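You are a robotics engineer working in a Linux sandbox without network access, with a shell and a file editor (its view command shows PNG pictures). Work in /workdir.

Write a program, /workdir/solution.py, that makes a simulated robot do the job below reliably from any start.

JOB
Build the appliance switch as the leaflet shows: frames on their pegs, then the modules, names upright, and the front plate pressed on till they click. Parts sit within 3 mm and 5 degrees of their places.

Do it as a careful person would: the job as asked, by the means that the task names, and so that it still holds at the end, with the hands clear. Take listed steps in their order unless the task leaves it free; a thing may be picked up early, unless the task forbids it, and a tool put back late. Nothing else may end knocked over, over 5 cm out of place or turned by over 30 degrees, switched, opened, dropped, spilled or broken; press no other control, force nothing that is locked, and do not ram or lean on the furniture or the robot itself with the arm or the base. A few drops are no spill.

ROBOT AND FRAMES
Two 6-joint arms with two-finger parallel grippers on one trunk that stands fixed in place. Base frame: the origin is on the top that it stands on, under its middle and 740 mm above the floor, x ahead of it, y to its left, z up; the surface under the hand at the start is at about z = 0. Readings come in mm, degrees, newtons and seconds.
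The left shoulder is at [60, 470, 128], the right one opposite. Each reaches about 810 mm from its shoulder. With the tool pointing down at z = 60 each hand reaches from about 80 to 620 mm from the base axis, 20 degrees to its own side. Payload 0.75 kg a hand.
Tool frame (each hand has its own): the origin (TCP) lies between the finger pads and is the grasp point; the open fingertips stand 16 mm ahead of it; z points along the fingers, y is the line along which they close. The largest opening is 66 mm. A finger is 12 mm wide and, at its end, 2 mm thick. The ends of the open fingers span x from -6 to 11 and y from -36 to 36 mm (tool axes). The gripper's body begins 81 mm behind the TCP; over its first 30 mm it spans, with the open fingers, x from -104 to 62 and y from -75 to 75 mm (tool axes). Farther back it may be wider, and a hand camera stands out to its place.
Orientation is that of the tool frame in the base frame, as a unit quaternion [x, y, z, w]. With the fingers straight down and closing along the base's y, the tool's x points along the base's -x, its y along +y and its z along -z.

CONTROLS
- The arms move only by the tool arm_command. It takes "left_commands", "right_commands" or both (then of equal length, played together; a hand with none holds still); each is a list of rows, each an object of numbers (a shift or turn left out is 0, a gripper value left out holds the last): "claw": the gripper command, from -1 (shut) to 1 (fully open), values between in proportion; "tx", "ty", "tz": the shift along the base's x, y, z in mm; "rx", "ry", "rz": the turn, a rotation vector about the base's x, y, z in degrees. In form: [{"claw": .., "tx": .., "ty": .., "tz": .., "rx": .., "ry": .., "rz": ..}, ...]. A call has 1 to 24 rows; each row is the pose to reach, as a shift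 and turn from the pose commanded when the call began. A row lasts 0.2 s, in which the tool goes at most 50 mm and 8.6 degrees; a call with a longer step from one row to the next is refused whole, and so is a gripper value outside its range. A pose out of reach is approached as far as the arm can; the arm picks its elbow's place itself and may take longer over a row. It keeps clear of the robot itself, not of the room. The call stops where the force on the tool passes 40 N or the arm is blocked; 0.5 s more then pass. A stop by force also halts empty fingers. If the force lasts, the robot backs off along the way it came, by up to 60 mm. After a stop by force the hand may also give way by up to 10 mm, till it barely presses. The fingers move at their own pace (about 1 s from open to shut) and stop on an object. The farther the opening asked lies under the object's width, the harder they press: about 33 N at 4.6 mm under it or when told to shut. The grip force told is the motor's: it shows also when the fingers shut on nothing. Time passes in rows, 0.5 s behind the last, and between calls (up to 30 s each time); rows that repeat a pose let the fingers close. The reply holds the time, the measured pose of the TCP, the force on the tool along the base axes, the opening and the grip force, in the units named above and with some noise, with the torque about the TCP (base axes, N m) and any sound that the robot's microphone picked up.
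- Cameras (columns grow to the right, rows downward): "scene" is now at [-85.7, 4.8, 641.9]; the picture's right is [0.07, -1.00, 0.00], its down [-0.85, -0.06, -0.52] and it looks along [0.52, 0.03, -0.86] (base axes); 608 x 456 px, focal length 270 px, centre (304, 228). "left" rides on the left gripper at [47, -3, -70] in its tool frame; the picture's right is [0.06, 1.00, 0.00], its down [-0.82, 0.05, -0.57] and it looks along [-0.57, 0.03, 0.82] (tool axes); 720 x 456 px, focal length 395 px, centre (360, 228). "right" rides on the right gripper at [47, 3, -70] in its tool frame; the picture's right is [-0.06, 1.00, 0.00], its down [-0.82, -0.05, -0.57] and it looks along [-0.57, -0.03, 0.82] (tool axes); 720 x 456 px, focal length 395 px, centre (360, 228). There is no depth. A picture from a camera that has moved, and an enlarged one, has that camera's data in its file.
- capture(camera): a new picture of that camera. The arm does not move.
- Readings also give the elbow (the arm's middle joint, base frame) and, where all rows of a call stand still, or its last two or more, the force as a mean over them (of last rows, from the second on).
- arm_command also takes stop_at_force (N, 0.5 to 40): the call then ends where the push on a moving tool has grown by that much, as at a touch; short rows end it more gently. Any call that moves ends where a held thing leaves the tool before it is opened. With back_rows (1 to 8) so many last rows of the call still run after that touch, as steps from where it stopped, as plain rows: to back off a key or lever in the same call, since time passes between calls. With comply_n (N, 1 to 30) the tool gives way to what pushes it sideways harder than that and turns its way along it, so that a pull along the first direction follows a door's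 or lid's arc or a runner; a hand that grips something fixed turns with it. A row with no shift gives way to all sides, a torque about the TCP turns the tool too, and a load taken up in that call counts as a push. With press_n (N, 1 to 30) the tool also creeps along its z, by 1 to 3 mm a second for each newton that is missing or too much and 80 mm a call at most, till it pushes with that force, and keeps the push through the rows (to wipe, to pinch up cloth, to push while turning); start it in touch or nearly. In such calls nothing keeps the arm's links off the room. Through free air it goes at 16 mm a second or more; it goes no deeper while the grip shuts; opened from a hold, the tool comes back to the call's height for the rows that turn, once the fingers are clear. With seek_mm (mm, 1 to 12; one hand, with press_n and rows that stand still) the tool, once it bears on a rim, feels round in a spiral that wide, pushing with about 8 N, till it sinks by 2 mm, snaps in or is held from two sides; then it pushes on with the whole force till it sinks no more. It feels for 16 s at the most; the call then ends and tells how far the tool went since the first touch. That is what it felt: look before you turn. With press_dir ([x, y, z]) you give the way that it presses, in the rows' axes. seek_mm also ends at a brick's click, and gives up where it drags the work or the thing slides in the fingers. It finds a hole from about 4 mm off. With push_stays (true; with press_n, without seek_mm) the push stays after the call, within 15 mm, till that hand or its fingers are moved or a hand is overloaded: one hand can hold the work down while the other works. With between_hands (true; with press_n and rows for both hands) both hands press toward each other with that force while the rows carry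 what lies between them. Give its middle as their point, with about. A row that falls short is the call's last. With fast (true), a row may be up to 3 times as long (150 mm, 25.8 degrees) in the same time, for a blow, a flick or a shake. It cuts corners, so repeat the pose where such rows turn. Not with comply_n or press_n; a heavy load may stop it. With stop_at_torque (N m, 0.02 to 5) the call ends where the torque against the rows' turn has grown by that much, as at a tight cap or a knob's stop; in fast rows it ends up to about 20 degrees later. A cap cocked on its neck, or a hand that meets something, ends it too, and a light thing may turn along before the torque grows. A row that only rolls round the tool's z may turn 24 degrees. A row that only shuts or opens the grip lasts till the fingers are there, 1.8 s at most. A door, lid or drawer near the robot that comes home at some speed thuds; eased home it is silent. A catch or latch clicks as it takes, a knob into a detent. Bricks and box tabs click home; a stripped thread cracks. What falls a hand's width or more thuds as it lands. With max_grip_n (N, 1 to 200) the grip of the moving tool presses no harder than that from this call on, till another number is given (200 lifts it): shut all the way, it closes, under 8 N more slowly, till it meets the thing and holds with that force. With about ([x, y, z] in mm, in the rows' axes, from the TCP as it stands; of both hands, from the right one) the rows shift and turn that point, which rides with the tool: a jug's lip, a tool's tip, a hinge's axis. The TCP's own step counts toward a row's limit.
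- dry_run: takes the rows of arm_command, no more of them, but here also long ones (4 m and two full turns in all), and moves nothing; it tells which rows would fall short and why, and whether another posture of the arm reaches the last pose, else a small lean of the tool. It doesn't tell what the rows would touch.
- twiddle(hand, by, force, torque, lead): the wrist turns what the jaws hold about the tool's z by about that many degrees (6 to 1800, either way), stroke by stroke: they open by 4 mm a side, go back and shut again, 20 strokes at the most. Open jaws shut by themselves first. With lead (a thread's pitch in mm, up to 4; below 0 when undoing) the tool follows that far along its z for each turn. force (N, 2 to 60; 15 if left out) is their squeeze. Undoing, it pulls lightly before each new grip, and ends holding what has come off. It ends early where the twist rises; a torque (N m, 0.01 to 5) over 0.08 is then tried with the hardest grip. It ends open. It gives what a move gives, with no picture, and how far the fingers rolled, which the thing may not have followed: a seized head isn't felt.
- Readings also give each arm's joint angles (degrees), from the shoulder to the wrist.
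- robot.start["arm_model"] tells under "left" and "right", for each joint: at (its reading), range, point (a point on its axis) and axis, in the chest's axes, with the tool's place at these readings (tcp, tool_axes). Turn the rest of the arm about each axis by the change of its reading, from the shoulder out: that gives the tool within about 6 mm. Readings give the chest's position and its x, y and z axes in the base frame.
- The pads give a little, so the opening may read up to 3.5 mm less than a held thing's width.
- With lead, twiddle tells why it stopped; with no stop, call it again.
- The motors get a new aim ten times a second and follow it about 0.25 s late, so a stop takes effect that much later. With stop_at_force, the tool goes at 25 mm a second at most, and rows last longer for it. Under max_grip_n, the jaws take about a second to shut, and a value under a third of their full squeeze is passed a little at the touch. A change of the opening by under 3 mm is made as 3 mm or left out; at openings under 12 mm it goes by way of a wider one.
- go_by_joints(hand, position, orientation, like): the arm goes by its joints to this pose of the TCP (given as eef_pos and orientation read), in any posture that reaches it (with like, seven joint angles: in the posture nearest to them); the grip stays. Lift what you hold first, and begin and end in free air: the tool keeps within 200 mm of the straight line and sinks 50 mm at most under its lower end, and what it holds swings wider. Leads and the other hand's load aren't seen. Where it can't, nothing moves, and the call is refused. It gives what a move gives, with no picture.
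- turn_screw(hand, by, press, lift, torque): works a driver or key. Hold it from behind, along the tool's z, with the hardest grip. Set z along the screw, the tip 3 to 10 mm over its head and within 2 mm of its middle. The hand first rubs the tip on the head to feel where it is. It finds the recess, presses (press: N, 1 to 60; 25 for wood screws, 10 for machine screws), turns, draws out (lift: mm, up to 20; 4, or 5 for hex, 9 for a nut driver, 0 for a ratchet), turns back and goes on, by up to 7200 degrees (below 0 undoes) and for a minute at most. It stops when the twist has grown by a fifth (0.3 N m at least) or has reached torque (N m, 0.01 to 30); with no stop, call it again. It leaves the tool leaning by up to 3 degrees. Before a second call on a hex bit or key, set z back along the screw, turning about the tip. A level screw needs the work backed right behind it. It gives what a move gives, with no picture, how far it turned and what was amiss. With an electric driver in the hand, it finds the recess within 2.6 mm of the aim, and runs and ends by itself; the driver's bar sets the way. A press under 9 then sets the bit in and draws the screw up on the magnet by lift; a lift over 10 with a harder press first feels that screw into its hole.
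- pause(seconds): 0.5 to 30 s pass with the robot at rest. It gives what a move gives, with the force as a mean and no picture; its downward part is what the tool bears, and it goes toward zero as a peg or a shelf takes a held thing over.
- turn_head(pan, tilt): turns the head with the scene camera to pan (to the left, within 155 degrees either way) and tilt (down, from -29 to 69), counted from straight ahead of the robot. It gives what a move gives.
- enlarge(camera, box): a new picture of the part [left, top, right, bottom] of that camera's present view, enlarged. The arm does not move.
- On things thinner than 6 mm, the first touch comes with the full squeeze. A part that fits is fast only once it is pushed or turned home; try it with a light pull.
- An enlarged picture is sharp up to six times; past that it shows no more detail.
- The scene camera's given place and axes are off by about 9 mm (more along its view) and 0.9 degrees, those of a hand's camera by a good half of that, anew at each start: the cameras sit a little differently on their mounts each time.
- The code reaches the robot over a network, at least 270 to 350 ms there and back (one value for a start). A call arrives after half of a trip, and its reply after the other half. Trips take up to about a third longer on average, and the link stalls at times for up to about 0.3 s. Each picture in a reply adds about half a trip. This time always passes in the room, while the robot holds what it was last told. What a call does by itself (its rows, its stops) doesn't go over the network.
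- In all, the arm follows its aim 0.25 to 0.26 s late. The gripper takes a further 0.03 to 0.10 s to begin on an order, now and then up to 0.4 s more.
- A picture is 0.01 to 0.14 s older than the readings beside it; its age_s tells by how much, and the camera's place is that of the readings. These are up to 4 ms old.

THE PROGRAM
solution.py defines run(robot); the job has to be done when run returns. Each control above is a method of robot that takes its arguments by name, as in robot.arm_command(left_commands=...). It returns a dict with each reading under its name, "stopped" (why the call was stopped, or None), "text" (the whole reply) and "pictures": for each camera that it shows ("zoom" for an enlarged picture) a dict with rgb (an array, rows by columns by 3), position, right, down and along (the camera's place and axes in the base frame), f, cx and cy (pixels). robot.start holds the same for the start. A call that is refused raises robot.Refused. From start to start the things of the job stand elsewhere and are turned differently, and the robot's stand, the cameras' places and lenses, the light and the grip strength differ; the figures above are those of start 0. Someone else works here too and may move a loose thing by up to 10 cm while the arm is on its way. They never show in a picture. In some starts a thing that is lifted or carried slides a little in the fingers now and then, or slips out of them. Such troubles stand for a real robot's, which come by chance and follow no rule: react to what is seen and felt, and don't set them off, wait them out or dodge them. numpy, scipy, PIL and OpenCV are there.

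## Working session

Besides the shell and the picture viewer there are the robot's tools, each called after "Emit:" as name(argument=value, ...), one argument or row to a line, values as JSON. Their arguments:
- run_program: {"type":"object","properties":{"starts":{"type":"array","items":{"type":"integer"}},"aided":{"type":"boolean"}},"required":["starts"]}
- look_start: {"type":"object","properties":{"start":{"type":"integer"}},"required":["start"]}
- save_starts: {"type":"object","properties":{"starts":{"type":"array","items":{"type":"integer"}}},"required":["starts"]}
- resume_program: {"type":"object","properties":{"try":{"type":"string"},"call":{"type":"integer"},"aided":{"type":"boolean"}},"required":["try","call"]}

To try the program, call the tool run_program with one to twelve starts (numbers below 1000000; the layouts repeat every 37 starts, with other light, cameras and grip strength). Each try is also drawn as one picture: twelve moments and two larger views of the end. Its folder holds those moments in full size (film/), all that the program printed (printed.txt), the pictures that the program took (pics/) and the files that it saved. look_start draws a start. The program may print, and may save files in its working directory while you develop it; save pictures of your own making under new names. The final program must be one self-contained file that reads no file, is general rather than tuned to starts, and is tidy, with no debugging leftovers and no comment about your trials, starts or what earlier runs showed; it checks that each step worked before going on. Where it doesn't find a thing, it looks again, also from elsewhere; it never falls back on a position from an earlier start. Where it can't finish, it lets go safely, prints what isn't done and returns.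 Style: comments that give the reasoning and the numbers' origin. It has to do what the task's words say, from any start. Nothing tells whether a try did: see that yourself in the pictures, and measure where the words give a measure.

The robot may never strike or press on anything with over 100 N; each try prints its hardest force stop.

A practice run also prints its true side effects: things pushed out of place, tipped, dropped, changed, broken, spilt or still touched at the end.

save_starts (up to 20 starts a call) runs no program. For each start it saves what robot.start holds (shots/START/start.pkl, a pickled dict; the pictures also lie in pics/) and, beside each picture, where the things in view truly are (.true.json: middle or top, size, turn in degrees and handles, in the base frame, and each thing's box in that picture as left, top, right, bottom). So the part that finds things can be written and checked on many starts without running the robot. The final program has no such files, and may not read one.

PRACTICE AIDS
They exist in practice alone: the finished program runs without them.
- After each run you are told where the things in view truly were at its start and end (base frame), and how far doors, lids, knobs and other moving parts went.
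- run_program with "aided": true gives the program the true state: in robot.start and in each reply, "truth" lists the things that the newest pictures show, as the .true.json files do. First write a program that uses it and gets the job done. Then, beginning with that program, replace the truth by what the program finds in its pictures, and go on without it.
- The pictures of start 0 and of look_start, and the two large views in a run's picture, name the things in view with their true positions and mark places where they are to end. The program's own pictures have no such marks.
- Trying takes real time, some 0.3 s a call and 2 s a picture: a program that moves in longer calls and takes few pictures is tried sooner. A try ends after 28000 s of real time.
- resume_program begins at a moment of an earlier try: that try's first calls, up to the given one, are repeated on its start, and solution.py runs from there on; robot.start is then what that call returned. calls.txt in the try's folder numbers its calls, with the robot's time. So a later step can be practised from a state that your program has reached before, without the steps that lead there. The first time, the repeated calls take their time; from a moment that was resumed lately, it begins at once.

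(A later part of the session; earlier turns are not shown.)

```bash
cd /workdir; cat src/c_vision.py src/c_wfind.py
```

```text
# ---------------------------------------------------------------------------------------------
# Seeing. A shape's edges are projected into a picture and its pose is changed until they lie on
# edges of the right colours. That gives the pose relative to the camera to a few tenths of a mm.
# ---------------------------------------------------------------------------------------------

def bench_colour(rgb):
    """The bench's colour in a picture: the commonest hue that a colour cast could make of it."""
    pixels = cv2.blur(rgb, (5, 5))[::4, ::4].reshape(-1, 3).astype(float)
    pixels = pixels[(pixels.min(1) > 45) & (pixels.max(1) < 235)]
    cast_by = np.log(pixels[:, ::2] / pixels[:, 1:2] * BENCH[1] / BENCH[::2])
    bins = np.linspace(-0.3, 0.3, 31)
    counts = np.histogram2d(*cast_by.T, bins=(bins, bins))[0]
    u, v = np.meshgrid(bins[1:] - 0.01, bins[1:] - 0.01, indexing="ij")
    # A cast shifts red against blue a good deal, but both together against green only a little.
    odds = cv2.GaussianBlur(counts, (0, 0), 1) * np.exp(-((u + v) / 0.17) ** 2 - ((u - v) / 0.4) ** 2)
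    near = np.linalg.norm(cast_by - (u.flat[odds.argmax()], v.flat[odds.argmax()]), axis=1) < 0.05
    return np.median(pixels[near], axis=0) if near.any() else BENCH


def exposed(rgb, bench):
    """The bench's colour in this picture: the cast stays with the camera, the exposure doesn't."""
    pixels = cv2.blur(rgb, (5, 5))[::4, ::4].reshape(-1, 3) / bench
    gains = pixels.mean(1)
    gains = gains[(np.ptp(pixels, axis=1) < 0.08 * gains) & (gains > 0.6) & (gains < 1.6)]
    return bench * (np.percentile(gains, 60) if len(gains) > 300 else 1)


class Picture:
    """A picture with its colour cast taken out, and the camera's pose T in the base frame."""

    def __init__(self, data, T, bench, blockers=()):
        self.T, self.f, self.blockers = T, data["f"], list(blockers)
        self.centre = np.array([data["cx"], data["cy"]]) - 0.5
        self.rgb = data["rgb"] * (BENCH / exposed(data["rgb"], bench)).astype(np.float32)
        self.size = np.array(self.rgb.shape[1::-1])
        self.sharp = cv2.GaussianBlur(opponent(self.rgb), (0, 0), 0.7)

    @property
    def eye(self):
        return self.T[:3, 3]

    def project(self, points):
        local = apply(inv(self.T), points)
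        return local[..., :2] / np.maximum(local[..., 2:], 1) * self.f + self.centre

    def rays(self, pixels):
        pixels = np.atleast_2d(pixels)
        return np.c_[(pixels - self.centre) / self.f, np.ones(len(pixels))] @ self.T[:3, :3].T

    def on_plane(self, pixels, z):
        rays = self.rays(pixels)
        return self.eye + rays * (z - self.eye[2]) / np.minimum(rays[:, 2:], -1e-3)

    def inside(self, pixels, margin=3):
        return ((pixels >= margin) & (pixels < self.size - margin)).all(-1)

    def shows(self, points):
        """Which points lie in the picture and are not behind a finger or a held thing."""
        points = np.atleast_2d(points)
        hidden = cast(self.blockers, self.eye, points - self.eye)[0] < 1
        return self.inside(self.project(points)) & ~hidden

    def scale(self, point):
        """Pixels to a millimetre at a point."""
        return self.f / max((point - self.eye) @ self.T[:3, 2], 20)


def sample(image, pixels):
    pixels = pixels.astype(np.float32)
    return cv2.remap(image, pixels[..., 0], pixels[..., 1], cv2.INTER_LINEAR,
                     borderMode=cv2.BORDER_REPLICATE)


class Outline:
    """Points on the visible edges of a shape at pose T, with the colour step expected at each."""

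    def __init__(self, picture, shape, T, around, spacing):
        solids, eye = moved(shape, T), picture.eye
        ends = []
        for solid in solids:
            facing = (solid.normals @ eye > solid.offsets)[solid.edge_faces].sum(1)
            ends.append(solid.corners[solid.edges[facing == 1 if solid.smooth else facing > 0]])
        ends = np.concatenate(ends)
        flat = picture.project(ends)
        counts = np.clip(np.linalg.norm(flat[:, 1] - flat[:, 0], axis=1) / spacing, 1, 150)
        counts = counts.astype(int)
        share = np.concatenate([(np.arange(n) + 0.5) / n for n in counts])[:, None]
        start, along = np.repeat(ends[:, 0], counts, 0), np.repeat(ends[:, 1] - ends[:, 0], counts, 0)
        points = start + along * share
        pixels = picture.project(points)
        tangent = unit(picture.project(points + 0.1 * unit(along)) - pixels)
        across = np.c_[-tangent[:, 1], tangent[:, 0]]

        # One ray on the edge tells whether it is hidden, one on each side what colours meet there.
        rays = picture.rays(np.vstack([pixels, pixels + 1.2 * across, pixels - 1.2 * across]))
        depth, paint, normal = cast(solids + list(around) + picture.blockers, eye, rays)
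        colours = tone(paint, normal).reshape(3, -1, 3)
        step = colours[1] - colours[2]
        # Two solids that join in one face show no edge; any other step may vary by this much.
        seam = (paint.reshape(3, -1)[1] == paint.reshape(3, -1)[2]) & (np.abs(step).sum(1) < 20)
        play = (colours * SHEEN[paint].reshape(3, -1, 1))[1:].sum(0)
        contrast = np.hypot(np.linalg.norm(step, axis=1), 0.5 * np.linalg.norm(play, axis=1))
        keep = depth[:len(points)] > (points - eye) @ picture.T[:3, 2] - 0.3
        keep &= picture.inside(pixels) & (contrast > 40) & ~seam
        if shape[0].paint != PAINTS.index("finger"):
            for side in BOTH:
                beside = picture.rays(pixels + side * 4 * across)
                keep &= cast(picture.blockers, eye, beside)[1] != PAINTS.index("finger")
        self.local = apply(inv(T), points[keep])
        self.pixels, self.across, self.step = pixels[keep], across[keep], step[keep]
        self.play, self.contrast = play[keep], contrast[keep]
        self.weight = np.minimum(self.contrast / 120, 1)

    def __len__(self):
        return len(self.local)

    def likeness(self, steps, full):
        """For colour steps (points by tries by 3): their size in the expected sense, and 0 to 1
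        for how like the expected they are, with 1 from a share `full` of its size."""
        step, play = self.step[:, None], self.play[:, None]
        share = ((steps / min(3 * full, 1) - step) * play).sum(2) / ((play ** 2).sum(2) + 1)
        rise = np.maximum((steps * unit(step + play * np.clip(share, -1, 1)[..., None])).sum(2), 0)
        cosine = rise / (np.linalg.norm(steps, axis=2) + 1e-6)
        return rise, cosine ** 3 * np.minimum(rise / (full * self.contrast[:, None]), 1)

    def best_shifts(self, picture, image, T, radius, width):
        """The level shifts of up to `radius` mm that fit best, each with its score."""
        span = np.arange(0, radius + 1e-3, 0.75 * width / picture.scale(T[:3, 3]))
        span = np.r_[-span[:0:-1], span]
        shifts = np.stack(np.meshgrid(span, span, [0]), -1).reshape(-1, 3)
        at = picture.project(apply(T, self.local)[:, None] + shifts)
        half = self.across[:, None] * width
        like = self.likeness(sample(image, at + half) - sample(image, at - half), 0.7)[1]
        scores = self.weight @ like / self.weight.sum()
        scores *= 1 - 0.08 * (shifts ** 2).sum(1) / (radius + 1) ** 2
        peaks = scores == cv2.dilate(scores.reshape(len(span), -1), np.ones((5, 5))).ravel()
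        return [(scores[i], shifts[i]) for i in np.argsort(-scores * peaks)[:2] if peaks[i]]

    def nearest_edges(self, picture, reach):
        """For each point: how far off the picture's edge lies (pixels), and how like it is."""
        offsets = np.arange(-reach - 1.5, reach + 1.6, 0.5)
        line = self.pixels[:, None] + self.across[:, None] * offsets[:, None]
        aside = self.across[:, None, ::-1] * (1, -1)
        profile = sum(sample(picture.sharp, line + k * aside) for k in (-1, 0, 1)) / 3
        steps, offsets = profile[:, 4:] - profile[:, :-4], offsets[2:-2]
        rise, like = self.likeness(steps, 0.16)
        like = like[:, 1:-1] * (rise[:, 1:-1] >= rise[:, 2:]) * (rise[:, 1:-1] >= rise[:, :-2])
        merit = like * np.sqrt(np.abs(rise[:, 1:-1])) * np.exp(-(offsets[1:-1] / reach) ** 2 * .6)
        i, j = np.arange(len(like)), merit.argmax(1)
        a, b, c = rise[i, j], rise[i, j + 1], rise[i, j + 2]
        peak = np.clip((a - c) / np.minimum(a - 2 * b + c, -1e-6), -1, 1)
        return offsets[j + 1] + peak / 4, like[i, j]


class Match:
    """A fitted pose T, the share of the outline that was found, and the pose's covariance."""

    def __init__(self, T, score=0.0, points=0, spread=None):
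        self.T, self.score, self.points, self.spread = T, score, points, spread


def belief(sigma, axes=np.eye(3)):
    """The weight of a guess that is good to sigma (mm, degrees) along and about these axes."""
    both = np.kron(np.eye(2), axes)
    return both @ np.diag(1 / np.square(np.asarray(sigma, float))) @ both.T


def refine(picture, shape, guess, prior, around=(), start=None, reaches=(10, 7, 5, 3.5, 2.5, 2)):
    """Robust least squares on the edges, held near the guess by the weight `prior`."""
    T = guess if start is None else start
    for reach in reaches:
        outline = Outline(picture, shape, T, around, 5)
        if len(outline) < 12:
            return Match(T)
        offsets, like = outline.nearest_edges(picture, reach)
        points = apply(T, outline.local)
        slopes = np.array([((picture.project(apply(nudge(T, 0.01 * e), outline.local))
                             - outline.pixels) * outline.across).sum(1) for e in np.eye(6)]).T * 100
        # Neighbouring points err alike, so some 60 of them are all that counts.
        trust = outline.weight * like * min(1, 60 / len(points)) / (reach / 5) ** 2
        step = np.zeros(6)
        for softness in (reach, reach / 2, reach / 3, reach / 4, reach / 4):
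            weights = trust / (1 + ((offsets - slopes @ step) / softness) ** 2) ** 2
            information = slopes.T @ (slopes * weights[:, None]) + prior
            step = np.linalg.solve(information,
                                   slopes.T @ (weights * offsets) + prior @ gap(guess, T))
        T = nudge(T, step)
    found = like * np.exp(-((offsets - slopes @ step) / 1.5) ** 2)
    score = outline.weight @ found / outline.weight.sum()
    return Match(T, score, len(outline), np.linalg.inv(information))


def search(picture, shape, guesses, radius, prior, around=(), tries=3):
    """The best match near any of the guesses, each of which may be `radius` mm off."""
    scale = picture.scale(guesses[0][:3, 3])
    width = np.clip(radius * scale / 9, 2, 6)
    image = cv2.GaussianBlur(picture.sharp, (0, 0), width / 2)
    rough = []
    for guess in guesses:
        outline = Outline(picture, shape, guess, around, max(5, 3 * scale))
        if len(outline) >= 12:
            rough += [(score, guess, shifted(guess, shift))
                      for score, shift in outline.best_shifts(picture, image, guess, radius, width)]
    rough.sort(key=lambda entry: -entry[0])
    matches = [refine(picture, shape, guess, prior, around, start)
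               for _, guess, start in rough[:tries]]
    return max(matches, key=lambda match: match.score, default=Match(guesses[0]))


def find_mount(side, data, opening):
    """The camera's true pose in the tool's axes, from three outline edges of each open finger.

    The pose that the robot tells is off by some 5 mm, more than any fit here allows.
    """
    points, ways = [], []
    for s in BOTH:
        front, rear, outer, flank, back = np.array(
            [(8.87, 0, 16), (-0.93, 0, 16), (8.87, 2.07, 16), (16.31, 16.94, -20),
             (-13.77, 3.44, -20)]) * (1, s, 1) + Y * s * opening / 2
        for a, b, sense, share in ((front, rear, s, np.linspace(0.2, 0.85, 8)),
                                   (outer, flank, -s, np.linspace(0.06, 1, 24)),
                                   (rear, back, s, np.linspace(0.06, 1, 24))):
            points.append(a + (b - a) * share[:, None])
            ways.append(np.tile(sense * unit(b - a), (len(share), 1)))
    points, ways = np.vstack(points), np.vstack(ways)
    picture = Picture(data, nominal_mount(side), BENCH)
    light = data["rgb"].sum(2).astype(np.float32)
    tips = np.arange(len(points)) % 56 < 8

    def outline(error):
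        picture.T = nudge(nominal_mount(side), error)
        pixels = picture.project(points)
        tangent = unit(picture.project(points + 0.1 * ways) - pixels)
        return pixels, np.c_[-tangent[:, 1], tangent[:, 0]]

    # First each finger by itself, as the shift that puts dark inside its edges and light outside.
    pixels, across = outline(np.zeros(6))
    shifts = np.mgrid[-51:52:3, -51:52:3].reshape(2, -1).T
    dark, bright = (sample(light, (pixels + 6 * s * across)[:, None] + shifts) + 30 for s in BOTH)
    steps = np.clip(np.log(bright / dark), -0.8, 0.8) * (1 + 2 * tips)[:, None]
    seen = pixels + np.repeat(shifts[steps.reshape(2, 56, -1).sum(1).argmax(1)], 56, 0)
    sigma = np.array([4, 4, 5, 0.35, 0.35, 0.35])
    error = least_squares(lambda e: np.r_[(outline(e)[0] - seen)[tips].ravel() / 3, e / sigma],
                          np.zeros(6)).x
    for reach in (20, 14, 8, 5, 3, 3):
        pixels, across = outline(error)
        offsets = np.arange(-reach, reach + 0.1, 0.5)
        profile = sample(light, pixels[:, None] + across[:, None] * offsets[:, None])
        rise = profile[:, 2:] - profile[:, :-2]
        ratio = rise / (profile[:, :-2] + 60)
        near = np.abs(np.arange(rise.shape[1]) - ratio.argmax(1)[:, None]) <= 2
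        weights = near * np.maximum(rise, 0) ** 2 + 1e-6
        seen = pixels + across * (weights @ offsets[1:-1] / weights.sum(1))[:, None]
        good = (ratio.max(1) > 0.08) & picture.inside(pixels)

        def misfit(e):
            off = ((outline(e)[0] - seen) * across).sum(1)[good] * 4 / reach
            return np.r_[np.sign(off) * np.sqrt(np.log1p(off ** 2)), e / sigma]
        error = least_squares(misfit, error, max_nfev=8).x
    return nudge(nominal_mount(side), error), np.mean(np.abs(misfit(error)[:-6]) < 1) * good.mean()


# ---------------------------------------------------------------------------------------------
# Finding. Pictures are laid over one another in a bird's-eye map of the bench. Where the colours
# in it suit a thing's plan view, that thing's edges are looked for.
# ---------------------------------------------------------------------------------------------

CELL = 4.0
GRID = np.stack(np.meshgrid(np.arange(-20, 700, CELL), np.arange(-640, 680, CELL), indexing="ij"), -1)

# Plan views as rings: paint, height, outer half sizes, inner half sizes, shift along y.
PLANS = {
    "box": [("white", BOX_TOP, (73, 73), (50, 50), 0), ("wood", 11, (100, 95), (78, 78), 0),
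            ("bench", 0, (125, 120), (105, 100), 0)],
    "leaflet": [("card", 0, (210, 10), (0, 0), 12), ("bench", 0, (210, 12), (0, 0), -14),
                ("bench", 0, (245, 10), (215, 10), 6), ("card", 0, (210, 10), (175, 10), 12)],
    "frame": [("steel", 12, (66, 26), (48, 18), 0), ("bench", 12, (84, 44), (72, 32), 0)],
    "plate": [("brass", 15, (73, 73), (51, 48), 0), ("bench", 15, (100, 100), (82, 82), 0)],
    "module": [("white", 28, (14, 14), (0, 0), 0), ("bench", 28, (44, 44), (28, 28), 0)],
}


def paint_likeness(colours, paint):
    """0 to 1 for how like a paint some colours are: by hue, and loosely by brightness."""
    index = PAINTS.index(paint)
    known = TONES[index, 0]
    bright = colours[..., 0] + 10
    hue = np.linalg.norm(colours[..., 1:] / bright[..., None] - known[1:] / (known[0] + 10), axis=-1)
    shade = np.maximum(np.abs(np.log(bright / (known[0] + 10)) - 0.12) - 0.35 - SHEEN[index], 0)
    return np.exp(-(hue / (0.1 + 0.25 * norm(known[1:]) / known[0] * (paint != "bench"))) ** 4
                  - (shade / 0.25) ** 2)


def birds_eye(pictures, hidden, paint, height):
    """Two maps at a height: how much of a paint was seen, and how much was seen at all."""
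    points = np.dstack([GRID, np.full(GRID.shape[:2], float(height))])
    like, seen = np.zeros((2,) + GRID.shape[:2])
    for picture, mask in zip(pictures, hidden):
        pixels = picture.project(points)
        steep = unit(picture.eye - points)[..., 2]
        weight = picture.inside(pixels) * (1 - sample(mask, pixels / 6)) * steep ** 6 * (steep > 0.55)
        like += weight * paint_likeness(sample(picture.sharp, pixels), paint)
        seen += weight
    return like / (seen + 0.02), seen / (seen + 0.02)


def propose(pictures, kind, yaws, known=(), count=1):
    """The likeliest places (score, pose on the bench) for a kind; known solids are masked out."""
    hidden = []
    for picture in pictures:
        pixels = np.stack(np.meshgrid(*(np.arange(0, n + 6, 6.0) for n in picture.size)), -1)
        depth = cast(picture.blockers + list(known), picture.eye, picture.rays(pixels.reshape(-1, 2)))[0]
        hidden.append(cv2.dilate(np.float32(depth < 1e4).reshape(pixels.shape[:2]), np.ones((3, 3))))
    scores = np.ones((len(yaws),) + GRID.shape[:2])
    for paint, height, outer, inner, shift in PLANS[kind]:
        like, seen = birds_eye(pictures, hidden, paint, height)
        half = int((norm(outer) + abs(shift)) / CELL) + 1
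        offsets = np.stack(np.mgrid[-half:half + 1, -half:half + 1], -1) * CELL
        for score, yaw in zip(scores, yaws):
            local = np.abs(offsets @ rot(Z * yaw)[:2, :2] - (0, shift))
            ring = 1.0 * ((local < outer).all(-1) & ~(local < inner).all(-1))
            right, shown = (cv2.filter2D(layer, -1, ring / ring.sum(), borderType=cv2.BORDER_CONSTANT)
                            for layer in (like, seen))
            # What no picture shows counts as 0.3: it speaks neither for a place nor much against.
            score *= np.maximum(right + 0.3 * (1 - shown), 0) ** (1 / len(PLANS[kind]))
    best, places = scores.max(0), []
    for _ in range(count):
        i = np.unravel_index(best.argmax(), best.shape)
        places.append((best[i], pose((*GRID[i], 0), rot(Z * yaws[scores[:, i[0], i[1]].argmax()]))))
        best[np.linalg.norm(GRID - GRID[i], axis=-1) < 32] = 0
    return places


def resting(shape, R, place, floor=0.0):
    """The pose of a shape that is turned by R and lies with its middle over a place."""
    corners = np.vstack([solid.corners for solid in shape]) @ R.T
    middle = (corners.min(0) + corners.max(0)) / 2
    return pose((*(place[:2] - middle[:2]), floor - corners[:, 2].min()), R)


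# How a module can rest, and after what turn that looks the same again: upright; on a long side,
# borne by the flange and the foot; on a short side likewise, or by the flange and the head.
RESTS = ((np.eye(3), 180), (rot(Y * 84.3), 360), (rot(X * 77.3), 360), (rot(X * 123), 360),
         (rot(X * 180), 180))


def identify(picture, T):
    """Which module has its blank shape at T, and which way round, by the colours of its face."""
    points = apply(T, np.c_[np.mgrid[-9:10, -14:15].reshape(2, -1).T, np.full(19 * 29, HEAD + 2)])
    points = points[picture.shows(points)]
    if len(points) < 350 or angle(T[:3, 2], picture.eye - T[:3, 3]) > 60:
        return "module", T
    colours = sample(picture.sharp, picture.project(points)[None])[0]
    hues = colours / (colours[:, :1] + 60) * (0, 1, 1) + np.log(colours[:, :1] + 60) * (0.5, 0, 0)
    options = [(kind, T @ pose(R=rot(Z * turn))) for kind in SWITCHES for turn in (0, 180)]
    misfits = []
    for kind, turned in options + [("fuse", T)]:
        known = tone(*cast(moved(SHAPES[kind], turned), picture.eye, points - picture.eye)[1:])
        known = known / (known[:, :1] + 60) * (0, 1, 1) + np.log(known[:, :1] + 60) * (0.5, 0, 0)
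        misfits.append(np.minimum(np.linalg.norm(hues - known, axis=1), 0.5).mean())
    best, second = np.sort(misfits)[:2]
    IDS.append((best, second))  #DEV
    return (options + [("fuse", T)])[np.argmin(misfits)] if best < 0.87 * second else ("module", T)


def recognise(picture, family, place, around):
    """A part of this family near a proposed place, as its kind and its match."""
    shape, R = SHAPES[family], place[:3, :3]
    if family == "module":
        groups = [[resting(shape, rot(Z * yaw) @ rest, place[:3, 3]) for yaw in range(0, period, 20)]
                  for rest, period in RESTS[:2]]
        prior = belief((8, 8, 3, 2, 2, 15))
    else:
        turns = (-8, 0, 8) + ((82, 90, 98) if family == "plate" else ())
        groups = [[pose(place[:3, 3] + Z * 2, rot(Z * turn) @ R) for turn in turns]]
        prior = belief((8, 8, 5, 4, 4, 8))
    match = max((search(picture, shape, guesses, 12, prior, around) for guesses in groups),
                key=lambda match: match.score)
    kind = family
    if family == "module" and match.score > 0.3:
        kind, T = identify(picture, match.T)
        match = refine(picture, SHAPES[kind], T, prior, around, reaches=(3.5, 2.5, 2))
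    return kind, match
```

```bash
cd /workdir; cat src/d_arm.py src/e_motion.py src/f_scene.py
```

```text
# ---------------------------------------------------------------------------------------------
# The arms' geometry, from robot.start["arm_model"]: shoulder, 306 mm upper arm, 300 mm forearm and
# a wrist whose three axes meet 199.7 mm behind the TCP. The left arm mirrors the right.
# ---------------------------------------------------------------------------------------------

LINKS = np.array([[0, 0, 0], [59.5, 0, 300], [0, 0, 200], [0, 0, 100], [0, 0, 104.7], [0, 0, 95]])
HAND_LENGTH = 199.7
DOWN = np.diag([-1.0, 1.0, -1.0])
TIP = np.array([4.0, 0.0, 16.0])    # midway between the fingertips, in the tool's axes


def shoulder(side):
    return np.array([60.0, -470.0 * side, 128.0])


def chain(side, q):
    """The tool's pose, and each joint's axis and a point on it; side is 1 for the right arm."""
    p, R, axes, points = shoulder(side), np.eye(3), [], []
    for value, axis, link in zip(q, (Z * side, Y, Y, Z * side, Y, Z * side), LINKS):
        axes.append(R @ axis)
        points.append(p)
        R = R @ rot(axis * value)
        p = p + R @ link
    return pose(p, R), np.array(axes), np.array(points)


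def joints_for(side, T, nearest=False):
    """The elbow-up joint angles for a tool pose; out of reach, None or else the nearest."""
    wrist = T[:3, 3] - HAND_LENGTH * T[:3, 2] - shoulder(side)
    upper, crook = norm(LINKS[1]), heading(LINKS[1, ::-2])
    cosine = (wrist @ wrist - upper ** 2 - 300 ** 2) / (600 * upper)
    if abs(cosine) > 1 and not nearest:
        return None
    cosine = np.clip(cosine, -1, 1)
    bend = np.arccos(cosine)
    lift = (heading((wrist[2], norm(wrist[:2]))) - crook
            - heading((upper + 300 * cosine, 300 * np.sin(bend))))
    waist, elbow = heading(wrist), np.degrees(bend) + crook
    M = (rot(Z * waist) @ rot(Y * (lift + elbow))).T @ T[:3, :3]
    return np.array([side * waist, lift, elbow, side * heading(M[:2, 2]), angle(M[:, 2], Z),
                     side * heading((-M[2, 0], M[2, 1]))])


def jacobian(side, q, point):
    """How a point of the hand shifts (mm) and the hand turns for a degree of each joint."""
    _, axes, points = chain(side, q)
    return np.vstack([np.radians(np.cross(axes, point - points)).T, axes.T])


def leverage(side, q):
    """Gravity's pull on each joint, as metres of lever times the share of the mass beyond it."""
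    T, axes, points = chain(side, q)
    masses = ((T[:3, 3] - 110 * T[:3, 2], 1.0, 6), (points[3], 0.8, 3), (points[2], 0.7, 2))
    pull = np.zeros(6)
    for place, mass, joints in masses:
        pull[:joints] += mass * (np.cross(place - points, -Z) * axes).sum(1)[:joints] / 1000
    return pull


def attitude(yaw, lean=0.0):
    """Fingers down, turned by yaw; a positive lean swings the camera's view toward straight down."""
    return rot(Z * yaw) @ DOWN @ rot(Y * lean)


def nominal_mount(side):
    """The camera's pose in the tool's axes as the robot tells it."""
    return pose((47.3, 3.0 * side, -69.9), rot(Z * 3.44 * side) @ rot(Y * -35.08) @ rot(Z * 90))


# The hand as balls (x, y, z, radius), measured from side views: the rail, the camera on its stalk,
# the housing opposite and the wrist. The radii hold a margin of about 6 mm.
HAND = np.array([(x, y, -87, 23) for x in (-20, 18) for y in (-62, -31, 0, 31, 62)]
                + [(54, 0, -85, 19), (35, 0, -88, 15), (-50, 0, -125, 24)]
                + [(x, y, z, 27) for x, z in ((-97, -115), (-78, -123)) for y in (-10, 10)]
                + [(0, 0, z, 44) for z in (-125, -160, -200)], float)


def hand_balls(opening, load=()):
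    back = np.array([0, 4, 9, 15, 23, 33, 45, 60, 76.0])
    front, rear = 8.87 + 0.21 * back + 0.15 * np.maximum(back - 45, 0), -0.93 - 0.36 * back
    near, far = opening / 2 + 0.1 * back, opening / 2 + 2.07 + np.minimum(0.41 * back, 25)
    balls = [np.c_[x, s * y, 16 - back, back / 20] for s in BOTH for y in (near, far)
             for x in (front, (front + rear) / 2, rear)]
    for solid in load:
        ends = solid.corners[solid.edges]
        points = np.vstack([solid.corners, ends.mean(1)])
        balls.append(np.c_[points, np.zeros(len(points))])
    return np.vstack([HAND] + balls)


def clearance(balls, solids):
    """The least gap between balls and any of the solids, 60 mm at the most."""
    gaps = [60.0]
    low, high = balls[:, :3].min(0) - 100, balls[:, :3].max(0) + 100
    for solid in solids:
        if norm(solid.centre - np.clip(solid.centre, low, high)) < solid.radius:
            outside = (solid.normals @ balls[:, :3].T - solid.offsets[:, None]).max(0)
            gaps.append((outside - balls[:, 3]).min())
    return min(gaps)


# ---------------------------------------------------------------------------------------------
# Moving. Two things stand between a command and the fingertips. Each joint rests anywhere within a
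# band of friction round its aim, so every row leads each joint by that band in the way it turns.
# And each joint truly stands some degrees off its reading, which pictures of the box reveal.
# ---------------------------------------------------------------------------------------------

# Measured by stepping each joint to and fro: its spring (N m a degree) and half its band (degrees).
SPRING = np.array([0.76, 4.5, 4.0, 0.5, 0.5, 0.18])
BAND = np.array([0.21, 0.2, 0.38, 0.08, 0.06, 0.22])
BAND_PER_PULL = np.array([0, 0.48, 0, 0, 0, 0])
SAG_PER_PULL = np.array([0, 1.3, 1.2, 0, 0, 0])
SCATTER = 0.13      # degrees by which any move misses its aim, anew each time
# The joints' ranges less a margin; the elbow is kept bent and the wrist off its straight line.
LOWEST = np.array([-100, -98, 24, -110, 14, -170])
HIGHEST = np.array([120, 66, 170, 110, 122, 170])


class Trouble(Exception):
    """A step did not work; the job looks round and goes on from what it sees."""


class Arm:
    def __init__(self, robot, name):
        self.robot, self.name, self.side = robot, name, 1 if name == "right" else -1
        self.lead = np.zeros(6)             # how far each joint's aim is ahead of it, sag aside
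        self.doubt = np.full(6, 0.1)        # the variance of that
        self.error = np.zeros(12)           # joint offsets, then how far each gives to gravity
        self.clicks = 0
        self.take(robot.start)
        self.shots = [(robot.start["pictures"][name], self.q)]
        self.told_mount = inv(self.told) @ self.camera_told(self.shots[0][0])
        self.learn_camera()

    def learn_camera(self):
        """Colour cast and mount from the pictures so far; in their mean only the fingers are sharp."""
        frames = [data["rgb"] for data, _ in self.shots]
        colours = np.array([bench_colour(rgb) for rgb in frames])
        self.bench = np.median(colours / colours[:, 1:2], axis=0) * np.median(colours[:, 1])
        fits = [find_mount(self.side, dict(self.shots[0][0], rgb=rgb), self.opening)
                for rgb in [np.mean(frames, axis=0, dtype=np.float32)] + frames[1:]]
        self.mount = max(fits, key=lambda fit: fit[1])[0]

    @staticmethod
    def camera_told(data):
        axes = Rotation.from_matrix(np.c_[data["right"], data["down"], data["along"]])
        return pose(data["position"], axes.as_matrix())

    def take(self, reply):
        self.told = pose(reply[self.name + "_eef_pos"],
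                         Rotation.from_quat(reply[self.name + "_orientation"]).as_matrix())
        self.q = joints_for(self.side, self.told, True)
        self.opening = reply[self.name + "_opening"]
        self.force = norm(reply[self.name + "_wrist_force"])
        self.clicks += any(sound in str(reply.get("heard")) for sound in ("snap", "click"))

    def true_pose(self, q):
        return chain(self.side, q + self.deviation(q))[0]

    def deviation(self, q):
        return self.error[:6] + self.error[6:] * leverage(self.side, q)

    @property
    def T(self):
        """Where the tool truly is."""
        return self.true_pose(self.q)

    def reading_for(self, T):
        q = joints_for(self.side, T, True)
        return q - self.deviation(q - self.error[:6])

    def strain(self, T):
        """Infinite for a pose out of reach; else it grows as elbow and wrist straighten."""
        q = joints_for(self.side, T)
        if q is None or (q - self.error[:6] < LOWEST).any() or (q - self.error[:6] > HIGHEST).any():
            return np.inf
        return (max(55 - q[2], 0) / 10) ** 2 + (max(35 - q[4], 0) / 10) ** 2 + (q[3] / 50) ** 2

    def balls(self, T, hand):
        """The hand's balls at a pose, and some for the forearm."""
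        elbow, wrist = chain(self.side, joints_for(self.side, T, True))[2][[2, 4]]
        forearm = [np.r_[wrist + s * (elbow - wrist), 45] for s in (0.2, 0.4, 0.7, 1)]
        return np.vstack([np.c_[apply(T, hand[:, :3]), hand[:, 3]], forearm])

    def sag(self, q):
        return SAG_PER_PULL * leverage(self.side, q)

    def band(self, q):
        return BAND + BAND_PER_PULL * np.abs(leverage(self.side, q))

    def line(self, A, B, pace):
        """Poses on a straight line; the hand turns as the joints would, so within their ranges."""
        a, b = joints_for(self.side, A, True), joints_for(self.side, B, True)
        turn = np.abs(b - a)[[0, 3, 4, 5]].sum() / 2 + angle(A[:3, 2], B[:3, 2]) / 2
        turn = max(turn, abs(b[5] - a[5]) + abs(b[0] - a[0]))
        rows = int(np.ceil(max(norm((B - A)[:3, 3]) / pace, turn / 7, 0.01)))
        # The first and last rows are half as long, so that a held thing isn't jerked.
        shares = np.r_[np.arange(0.5, rows) / rows, 1] if rows > 1 else [1]
        return [pose((A + s * (B - A))[:3, 3], chain(self.side, a + s * (b - a))[0][:3, :3])
                for s in shares]

    def play(self, aims):
        """Sends joint aims (readings plus leads) as rows, in as many calls as that takes."""
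        origin = chain(self.side, self.q + self.lead - self.sag(self.q))[0]
        poses, last = [], origin
        for aim in aims:
            target = chain(self.side, aim - self.sag(aim))[0]
            step = gap(target, last)
            parts = int(max(norm(step[:3]) / 48, norm(step[3:]) / 8.3)) + 1
            poses += [nudge(last, step * (i + 1) / parts) for i in range(parts)]
            last = target
        for i in range(0, len(poses), 24):
            rows = [dict(zip(("tx", "ty", "tz", "rx", "ry", "rz"), map(float, gap(T, origin))))
                    for T in poses[i:i + 24]]
            origin = poses[i:i + 24][-1]
            reply = self.robot.arm_command(**{self.name + "_commands": rows})
            before = self.q
            self.take(reply)
            TRACE.append((self.name, before, self.lead, np.array(aims), self.q, reply["text"]))  #DEV
            if reply["stopped"]:
                self.lead, self.doubt = self.sag(self.q), np.full(6, 0.3)
                raise Trouble("the %s arm stopped: %s" % (self.name, reply["stopped"]))
        self.lead = aims[-1] - self.q

    def follow(self, poses, touching=False):
        before, rest, lead, aims = self.q, self.q, np.zeros(6), []
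        for T in poses:
            q = self.reading_for(T)
            band, moving = self.band(q), np.abs(q - rest) > 0.04
            lead, rest = np.where(moving, np.sign(q - rest) * band, lead), np.where(moving, q, rest)
            aims.append(rest + lead)
        self.play(aims + aims[-1:] * 2)     # two rows more let the arm settle before it is read
        if not touching:
            # A joint that slid in free air stands at its band's edge. That corrects the estimate,
            # fully after a long move and only in part after a short one, which scatters as much.
            travel = np.abs(self.q - before)
            slid = (travel > 0.2) & (lead != 0)
            self.doubt += (0.02 * travel.max()) ** 2 + 0.03 ** 2
            gain = self.doubt / (self.doubt + SCATTER ** 2)
            self.lead += gain * (np.where(slid, lead, np.clip(self.lead, -band, band)) - self.lead)
            self.doubt *= 1 - gain * slid

    def off(self, T):
        """How far the hand is from T: mm at the fingertips, with a degree counted as 1 mm."""
        here = self.T
        return max(norm(apply(T, TIP) - apply(here, TIP)), norm(gap(T, here)[3:]))

    def move(self, T, within=6.0, pace=30.0, tries=4, touching=False):
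        """Goes straight to T, and again from the readings till it is near enough."""
        for _ in range(tries):
            if self.off(T) < within:
                return True
            self.follow(self.line(self.T, T, pace), touching)
        return self.off(T) < within

    def push(self, force, rest, rows=4):
        """Winds up each joint's spring from the readings `rest` so that the fingertips push with
        just this force (N). A command straight beyond the touch would push sideways as hard."""
        slopes = jacobian(self.side, rest + self.deviation(rest), apply(self.true_pose(rest), TIP))
        lead = np.degrees(slopes[:3].T @ force) / 1000 / SPRING
        lead += np.clip(lead, -self.band(rest), self.band(rest)) / 2
        start = self.q + self.lead
        self.play([start + s * (rest + lead - start)
                   for s in np.minimum(np.arange(1, rows + 3) / rows, 1)])

    def open_to(self, width):
        rows = [{"claw": float(np.clip(width / 33 - 1, -1, 1))}]
        before = self.q
        reply = self.robot.arm_command(**{self.name + "_commands": rows})
        self.take(reply)
        self.lead = self.lead + before - self.q
        TRACE.append((self.name, before, self.lead, width, self.q, reply["text"]))  #DEV

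    def look(self):
        data = self.robot.capture(camera=self.name)["pictures"][self.name]
        self.told = self.camera_told(data) @ inv(self.told_mount)
        self.q = joints_for(self.side, self.told, True)
        self.shots = self.shots[-5:] + [(data, self.q)]
        SHOTS.append(dict(error=self.error, name=self.name, data=data, q=self.q, opening=self.opening, T=self.T @ self.mount, mount=self.mount, bench=self.bench, call=len(TRACE), fits=[]))  #DEV
        return self.picture(data, self.q)

    def picture(self, data, q):
        T = self.true_pose(q)
        return Picture(data, T @ self.mount, self.bench, moved(fingers(self.opening), T))

    def view(self, target, distance, R, up=10.0):
        """The tool's pose from which the camera sees a point `up` degrees above its axis."""
        ray = np.array([0, -np.sin(np.radians(up)), np.cos(np.radians(up))])
        return pose(target - R @ apply(self.mount, distance * ray), R)


def calibrate(arms, sightings, box):
    """Fits the joints' errors so that all sightings (arm, readings, match, camera) show one box."""
    sigma = np.r_[1.5, 1, 1, 3, 3, 3, 0, 0.7, 0.7, 3, 3, 0]
    noise = np.diag([0.8, 0.8, 0.5, 0.25, 0.25, 0.2]) ** 2

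    def misfit(x):
        for arm, error in zip(arms, x[3:].reshape(-1, 12)):
            arm.error = error * sigma
        T = pose((x[0], x[1], BOX_TOP), rot(Z * x[2]))
        off = [np.linalg.solve(np.linalg.cholesky(match.spread + noise),
                               gap(arm.true_pose(q) @ arm.mount @ inv(camera) @ match.T, T))
               for arm, q, match, camera in sightings]
        return np.r_[np.arcsinh(np.ravel(off) / 2) * 2, x[3:]]
    x = least_squares(misfit, np.r_[box[:2, 3], heading(box[:3, 0]), np.zeros(24)]).x
    worst = np.abs(misfit(x)[:-24]).max()
    return pose((x[0], x[1], BOX_TOP), rot(Z * x[2])), worst


# ---------------------------------------------------------------------------------------------
# The scene: where the box, the leaflet and the loose parts are, and ways round them.
# ---------------------------------------------------------------------------------------------

MAST = [block(-20, 0, 70, 55, 0, 40, "black"), block(-40, 0, 75, 35, 40, 700, "black")]
TABLE = [block(300, 0, 900, 900, -50, 0, "bench")]

# Bench points (x, y) to look at and the hand's lean for each. A view shows a strip 600 mm wide and
# 130 mm deep in front of the fingers, and the hand stays short of and above the leaflet.
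SURVEY = [(x, y, lean) for y in (-250, 130, 420)
          for x, lean in ((110, 10), (230, 10), (350, 0), (470, -15))]


class Part:
    """A loose part at pose T. Its kind is "module" as long as its face can't be seen."""

    def __init__(self, kind, T):
        self.kind, self.T = kind, T

    @property
    def family(self):
        return self.kind if self.kind in ("frame", "plate") else "module"

    @property
    def solids(self):
        return moved(SHAPES[self.kind], self.T)


class Scene:
    def __init__(self, robot):
        self.arms = self.left, self.right = Arm(robot, "left"), Arm(robot, "right")
        self.box = self.leaflet = None
        self.loose = []

    def obstacles(self, but=None):
        solids = list(MAST)
        if self.box is not None:
            solids += moved(BOX, self.box)
        return solids

    def travel(self, arm, T):
        arm.move(T)

    def park(self, arm):
        arm.move(shifted(arm.T, Z * max(0, 170 - arm.T[2, 3])))
        self.travel(arm, pose((230, -430 * arm.side, 230), attitude(0)))

    def use(self, arm):
        """Gets the other arm out of the way."""
        self.park(self.left if arm is self.right else self.right)
        return arm

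    def look_at(self, arm, target, distance, R, up=10.0):
        self.travel(self.use(arm), arm.view(target, distance, R, up))
        return arm.look()

    @staticmethod
    def sight_box(picture):
        T = shifted(propose([picture], "box", np.arange(-130, -49, 8))[0][1], Z * BOX_TOP)
        guesses = [T @ pose(R=rot(Z * turn)) for turn in (-6, 0, 6)]
        match = search(picture, BOX, guesses, 20, belief((20, 20, 15, 5, 5, 5)))
        note("box", BOX, match)  #DEV
        return match if match.score > 0.55 and match.points > 150 else None

    def find_box(self):
        """Finds the box, then looks at it from several sides to learn each arm's errors."""
        for x, y in ((280, 20), (200, 100), (360, 100), (200, -80), (360, -80)):
            match = self.sight_box(self.look_at(self.left, (x, y, 0), 330, attitude(0), 15))
            if match:
                break
        else:
            raise Trouble("the box was not found")
        centre, sightings = match.T, []
        for arm in self.arms:
            seen = []
            for distance, yaw, lean in ((230, 10, -5), (200, 70, -15), (220, 130, -12),
                                        (260, 40, 0), (230, 100, -5), (200, -10, -10)):
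                picture = self.look_at(arm, centre[:3, 3], distance, attitude(yaw * arm.side, lean))
                match = self.sight_box(picture)
                if match:
                    seen.append((arm, arm.q, match, picture.T))
                if len(seen) == 3:
                    break
            else:
                raise Trouble("the %s camera does not make out the box" % arm.name)
            arm.learn_camera()
            sightings += seen
        self.box, worst = calibrate(self.arms, sightings, centre)
        say("box", self.box[:3, 3], heading(self.box[:3, 0]), "worst", worst, self.left.error, self.right.error)  #DEV
```

```bash
cd /workdir; cat w/dev.py w/ld.py w/xlib.py w/x2.py w/x6.py w/t16.py
```

```text
import pickle
np.set_printoptions(precision=2,suppress=True,linewidth=200)
TRACE=[];SHOTS=[]
def dump(**k):
    shots=[dict(s,data=dict(s['data'],rgb=cv2.imencode('.jpg',s['data']['rgb'],[1,97,cv2.IMWRITE_JPEG_SAMPLING_FACTOR,cv2.IMWRITE_JPEG_SAMPLING_FACTOR_444])[1])) for s in SHOTS]
    for s in shots: s['fits']=[(t,[vars(x) for x in sh],T,sc) for t,sh,T,sc in s.get('fits',[])]
    pickle.dump(dict(trace=TRACE,shots=shots,**k),open('log.pkl','wb'))
def note(tag,shape,m):
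    if SHOTS: SHOTS[-1]['fits'].append((tag,list(shape),m.T,m.score))
def say(*a): print(*a)
IDS=[]
import glob,pickle,sys,time,json
for f in sorted(glob.glob('/workdir/src/[a-y]_*.py')): exec(compile(open(f).read(),f,'exec'))
np.set_printoptions(precision=2,suppress=True,linewidth=200)
SIDE=dict(left=-1,right=1)
def overlay(pic,items,k=1,text=''):
    im=cv2.resize(np.clip(pic.rgb[...,::-1],0,255).astype('u1'),None,fx=k,fy=k,interpolation=cv2.INTER_CUBIC)
    for it in items:
        o=Outline(pic,it[0],it[1],it[2] if len(it)>2 else (),3)
        for u in o.pixels: cv2.circle(im,tuple(np.round(((u+.5)*k-.5)*8).astype(int)),6,(255,0,255),-1,cv2.LINE_AA,3)
    cv2.putText(im,text,(4,im.shape[0]-8),0,0.6,(0,255,255),2)
    return im
def sheet(ims,nc,fn,w=None):
    ims=list(ims)
    while len(ims)%nc: ims.append(ims[0]*0)
    im=np.vstack([np.hstack(ims[i:i+nc]) for i in range(0,len(ims),nc)])
    if w: im=cv2.resize(im,(w,im.shape[0]*w//im.shape[1]),interpolation=cv2.INTER_AREA)
    cv2.imwrite(fn,im)
def readpose(r,h): return pose(r[h+'_eef_pos'],Rotation.from_quat(r[h+'_orientation']).as_matrix())
TRACE=[];SHOTS=[]
def load(run):
    L=pickle.load(open(sorted(glob.glob(f'/workdir/runs/{run}*/log.pkl'),key=len)[0],'rb'))
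    for s in L['shots']: s['data']['rgb']=cv2.imdecode(s['data']['rgb'],1)
    return L
def unsolid(d):
    s=Solid.__new__(Solid); s.__dict__.update(d); return s
def shotpic(s):
    T=s['T']; return Picture(s['data'],T,s['bench'],moved(fingers(s['opening']),T@inv(s['mount'])))
def note(*a): pass
def say(*a): print(*a)
IDS=[]
def truth(s):
    out={}
    for f in glob.glob(f'/workdir/shots/{s%37}/pics/*.true.json'):
        for t in json.load(open(f))['things']: out[t['name'],tuple(t['centre'])]=t
    return list(out.values())
def middle(shape,T):
    c=np.vstack([s.corners for s in shape]); return apply(T,(c.min(0)+c.max(0))/2)
def fit(p,shape,m,tag):
    SHOTS[-1].setdefault('fits',[]).append((tag,list(shape),m.T,m.score)); return m
def grasp(z,flip,lean):
    R=attitude(flip,lean); return pose(np.array([0,0,z+7*abs(np.sin(np.radians(lean)))])-R@TIP,R)
def extra(reply_text):
    return [l for l in reply_text.split('\n') if not l.startswith(('left_','right_','chest','head','t:','left joints','right joints'))]
def status(a,tag,ref=None):
    t=TRACE[-1][-1]; f=[l for l in t.split('\n') if l.startswith(a.name+'_wrist_force') or l.startswith(a.name+'_mean')]
    g=gap(a.T,ref); g[:3]=apply(a.T,TIP)-apply(ref,TIP)
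    print('  ',tag,g,f[-1].split(':')[1],'o',a.opening,'lead',a.lead,extra(t))
def revive(robot,name,error,mount,bench,lead):
    a=Arm.__new__(Arm); a.robot,a.name,a.side=robot,name,1 if name=='right' else -1
    a.lead=np.array(lead); a.doubt=np.full(6,.02); a.error=np.array(error); a.load=[]; a.clicks=0; a.take(robot.start)
    a.mount=np.array(mount); a.bench=np.array(bench)
    d=robot.capture(camera=name)['pictures'][name]; a.told_mount=inv(a.told)@a.camera_told(d); return a
def run(robot):
    try: go(robot)
    finally: dump()
def say(*a): print(*a)
def fit(p,shape,m,tag):
    SHOTS[-1]['fits'].append((tag,shape,m.T,m.score)); return m
def grasp(z,flip,lean):
    R=attitude(flip,lean); return pose(np.array([0,0,z+7*abs(np.sin(np.radians(lean)))])-R@TIP,R)
def extra(reply_text):
    return [l for l in reply_text.split('\n') if not l.startswith(('left_','right_','chest','head','t:','left joints','right joints'))]
def status(a,tag,ref=None):
    t=TRACE[-1][-1]; f=[l for l in t.split('\n') if l.startswith(a.name+'_wrist_force') or l.startswith(a.name+'_mean')]
    print('  ',tag,gap(a.T,ref) if ref is not None else '',f[-1].split(':')[1],'open',a.opening,extra(t))
def pick(a,kind,T0,G,wide):
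    a.open_to(wide)
    pre=T0@G@pose((0,0,-45))
    a.move(shifted(a.T,Z*max(0,130-a.T[2,3]))); a.move(shifted(pre,Z*70)); a.move(pre,3)
    p=a.look(); m=fit(p,SHAPES[kind],search(p,SHAPES[kind],[T0],15,(8,8,2,1,1,5)),kind); print(kind,'seen',m.score,gap(m.T,T0),np.sqrt(np.diag(m.spread)))
    T=m.T@G
    a.move(T@pose((0,0,-14)),1.5,15); a.move(T,0.8,5,5); status(a,'at grasp',T)
    a.open_to(0); status(a,'shut',T)
    a.move(shifted(T,Z*12),3,6); a.move(shifted(T,Z*110),8)
    p=a.look(); m=fit(p,SHAPES[kind],search(p,SHAPES[kind],[a.T@inv(G)],4,(3,3,3,4,4,4)),'held'); print('held',m.score,gap(m.T,a.T@inv(G)),np.sqrt(np.diag(m.spread)),a.opening)
    return inv(a.T)@m.T
def place(a,kind,H,box,built,local,heights,depth):
    goal=box@local
    a.move(shifted(goal@inv(H),Z*(depth+45)),8)
    for h in heights:
        a.move(shifted(goal@inv(H),Z*(depth+h)),1.0,8,5)
        p=a.look(); T=a.T
        m=fit(p,SHAPES[kind],refine(p,SHAPES[kind],T@H,(2,2,2,3,3,3),moved(built,box)),'held'); print(' held',m.score,gap(m.T,T@H)); H=inv(T)@m.T
        p.blockers+=moved(SHAPES[kind],m.T)
        m=fit(p,built,search(p,built,[box],6,(3,3,2,.7,.7,.7)),'box'); print(' box',m.score,m.points,gap(m.T,box),np.sqrt(np.diag(m.spread))); box=m.T; goal=box@local
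    T=goal@inv(H)
    n=len(TRACE); a.move(shifted(T,Z*(depth+heights[-1])),0.6,3,8); status(a,'aligned in %d'%(len(TRACE)-n),T)
    h=depth+heights[-1]
    for i in range(12):
        a.follow(a.line(a.T,shifted(T,Z*(h-4)),2),True); status(a,'down',T)
        h2=gap(a.T,T)[2]
        if h2>h-1: break
        h=h2
    return T,box,H
def check(a,kind,box,built,local):
    p=a.look(); 
    m=fit(p,built,search(p,built,[box],6,(3,3,2,.7,.7,.7),moved(SHAPES[kind],box@local)),'box'); box=m.T
    m2=fit(p,SHAPES[kind],search(p,SHAPES[kind],[box@local],5,(3,3,3,3,3,3),moved(built,box)),'placed'); print(' check',m.score,m2.score,gap(inv(box)@m2.T,local),np.sqrt(np.diag(m2.spread)))
    return inv(box)@m2.T
def run(robot):
    try: go(robot)
    finally: dump()
def go(robot):
    L,R=Arm(robot,'left'),Arm(robot,'right'); things=robot.start['truth']
    box=pose((285,-52,BOX_TOP),rot(Z*-90)); sight=[]
    def park(a): a.move(shifted(a.T,Z*max(0,150-a.T[2,3]))); a.move(pose((230,-430*a.side,230),attitude(0)))
    for a,o in((R,L),(L,R)):
        park(o)
        for d,yaw,lean in((230,10,-5),(200,70,-15),(220,130,-12)):
            a.move(a.view(box[:3,3],d,attitude(yaw*a.side,lean))); p=a.look()
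            m=fit(p,BOX,search(p,BOX,[nudge(box,np.r_[0,0,0,0,0,k]) for k in(-5,0,5)],35,(20,20,15,5,5,5)),'box'); print(m.score); sight.append((a,a.q,m,p.T))
    box,worst=calibrate((L,R),sight,box); print(box[:3,3],heading(box[:3,0]),worst,L.error,R.error)
    built=list(BOX)
    for t,y in zip([t for t in things if 'frame' in t['name']],(-30,30)):
        T0=pose((*t['centre'][:2],t['foot_top_z'][0]),rot(Z*t['yaw'])); G=grasp(1.8,0,-12); local=pose((0,y,0))
        H=pick(L,'frame',T0,G,66)
        T,b,H=place(L,'frame',H,box,built,local,(20,3),7.8)
        q0=L.q; L.push(-6*Z,q0); status(L,'6N',T); L.push(-12*Z,q0); status(L,'12N',T); L.push(0*Z,q0); status(L,'0N',T)
        L.open_to(56); status(L,'open',T); L.move(shifted(L.T,Z*12),4,4,1); status(L,'up',T);L.move(shifted(T,Z*60),8); L.open_to(66)
        built+=moved(FRAME,check(L,'frame',b,built,local))
    park(L)
    mods=[t for t in things if 'module' in t['name']]; fx=iter(range(4))
    for t in sorted(mods,key=lambda t:(SWITCHES+('fuse',)).index(t['name'].split()[0])):
        kind=t['name'].split()[0]
        local=pose(((next(fx) if kind=='fuse' else SWITCHES.index(kind))*25-37.5,-30 if kind=='fuse' else 30,8))
        T0=pose((*t['centre'][:2],22),rot(Z*t['yaw']))
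        G={'red':grasp(4.5,180,-15),'black':grasp(4.5,0,15),'blue':grasp(4.5,0,30),'green':grasp(4.5,180,-30)}.get(kind,grasp(4.5,180,0))
        print(kind,R.strain(T0@G),R.strain(box@local@G),joints_for(1,T0@G),joints_for(1,box@local@G))
        H=pick(R,kind,T0,G,52)
        T,b,H=place(R,kind,H,box,built,local,(22,3),22); c=R.clicks; q0=R.q
        for F in(6,10,14,18,23,28):
            R.push(-F*Z,q0); status(R,'%dN'%F,T)
            if R.clicks>c: break
        R.push(0*Z,q0); status(R,'0N',T)
        R.open_to(44); status(R,'open',T); R.move(shifted(R.T,Z*15),4,4,1); R.move(T@pose((0,0,-45)),8)
        check(R,kind,b,built,local); built+=moved(SHAPES[kind],local)
    park(R)
    t=[t for t in things if 'plate' in t['name']][0]
    T0=pose((*t['centre'][:2],0),rot(Z*(t['yaw']-180))); G=grasp(9.5,0,-12); local=pose()
    H=pick(L,'plate',T0,G,50)
    T,b,H=place(L,'plate',H,box,built,local,(20,3),13)
    L.push(0*Z,L.q); L.open_to(31); status(L,'open',T); L.move(shifted(L.T,Z*15),4,4,1); L.move(shifted(T,Z*80),8); L.open_to(66)
    check(L,'plate',b,built,local)
    L.open_to(0); T=b@grasp(15,0,-12); L.move(shifted(T,Z*20),1.5,10); h=20
    for i in range(8):
        L.follow(L.line(L.T,shifted(T,Z*(h-4)),2),True); status(L,'down',T); h2=gap(L.T,T)[2]
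        if h2>h-1: break
        h=h2
    c=L.clicks; q0=L.q
    for F in(6,10,14,18,23,28,33):
        L.push(-F*Z,q0); status(L,'%dN'%F,T)
        if L.clicks>c: break
    L.push(0*Z,q0); status(L,'0N',T); L.move(shifted(T,Z*80),8); L.open_to(66); check(L,'plate',b,built,local); park(L)
def run(robot):
    try:
        S=Scene(robot); S.find_box()
        for x,y,lean in SURVEY:
            arm=S.right if y<0 else S.left
            S.look_at(arm,(x,y,0),320/np.cos(np.radians(15-lean)),attitude(0,lean),20); print(arm.T[:3,3],arm.q)
        S.park(S.left)
    finally: dump(box=S.box,truth=robot.start.get('truth'))
exec(open('/workdir/w/ld.py').read())
for st in eval(sys.argv[1]):
    L=load(f'013_start{st}/'[:-1]); S=L['shots'][-12:]; tr=truth(st)
    for h in('left','right'):
        b=np.median([bench_colour(s['data']['rgb']) for s in L['shots'] if s['name']==h],0)
        for s in S:
            if s['name']==h: s['bench']=b
    ps=[shotpic(s) for s in S]; known=moved(BOX,L['box']); t0=time.time()
    sc,leaf=propose(ps,'leaflet',np.arange(-120,-59,2),known)[0]; t=[t for t in tr if 'leaflet' in t['name']][0]
    print('START',st,'leaf',round(sc,2),apply(leaf,(0,96,0))[:2]-t['centre'][:2],round(heading(leaf[:3,0])-t['yaw']),round(time.time()-t0,1))
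    known+=moved(SHAPES['leaflet'],leaf)
    for fam,yaws,n in(('plate',np.arange(0,90,7.5),2),('frame',np.arange(0,180,10),4),('module',[0],11)):
        new=[]
        for sc,T in propose(ps,fam,yaws,known,n):
            corners=apply(T,np.mgrid[-1:2,-1:2,1:2].reshape(3,-1).T*dict(plate=(70,70,15),frame=(66,26,10),module=(25,25,25))[fam])
            p=max(ps,key=lambda p:p.shows(corners).mean()+0.5*unit(p.eye-T[:3,3])[2])
            IDS[:]=[]; kind,m=recognise(p,fam,T,known); c=middle(SHAPES[kind],m.T); t=min(tr,key=lambda t:norm(t['centre']-c))
            print('  ',fam,round(sc,2),'vis',round(p.shows(corners).mean(),1),kind,round(m.score,2),m.points,'|',t['name'],c-t['centre'],round(wrap(heading(m.T[:3,0])-t['yaw'])),round(angle(m.T[:3,2],Z)),t['tilt'],np.round(IDS,2).ravel())
            if m.score>.45 and sc>.4: new+=moved(SHAPES[kind],m.T)
        known+=new
    print('time',round(time.time()-t0,1))
```

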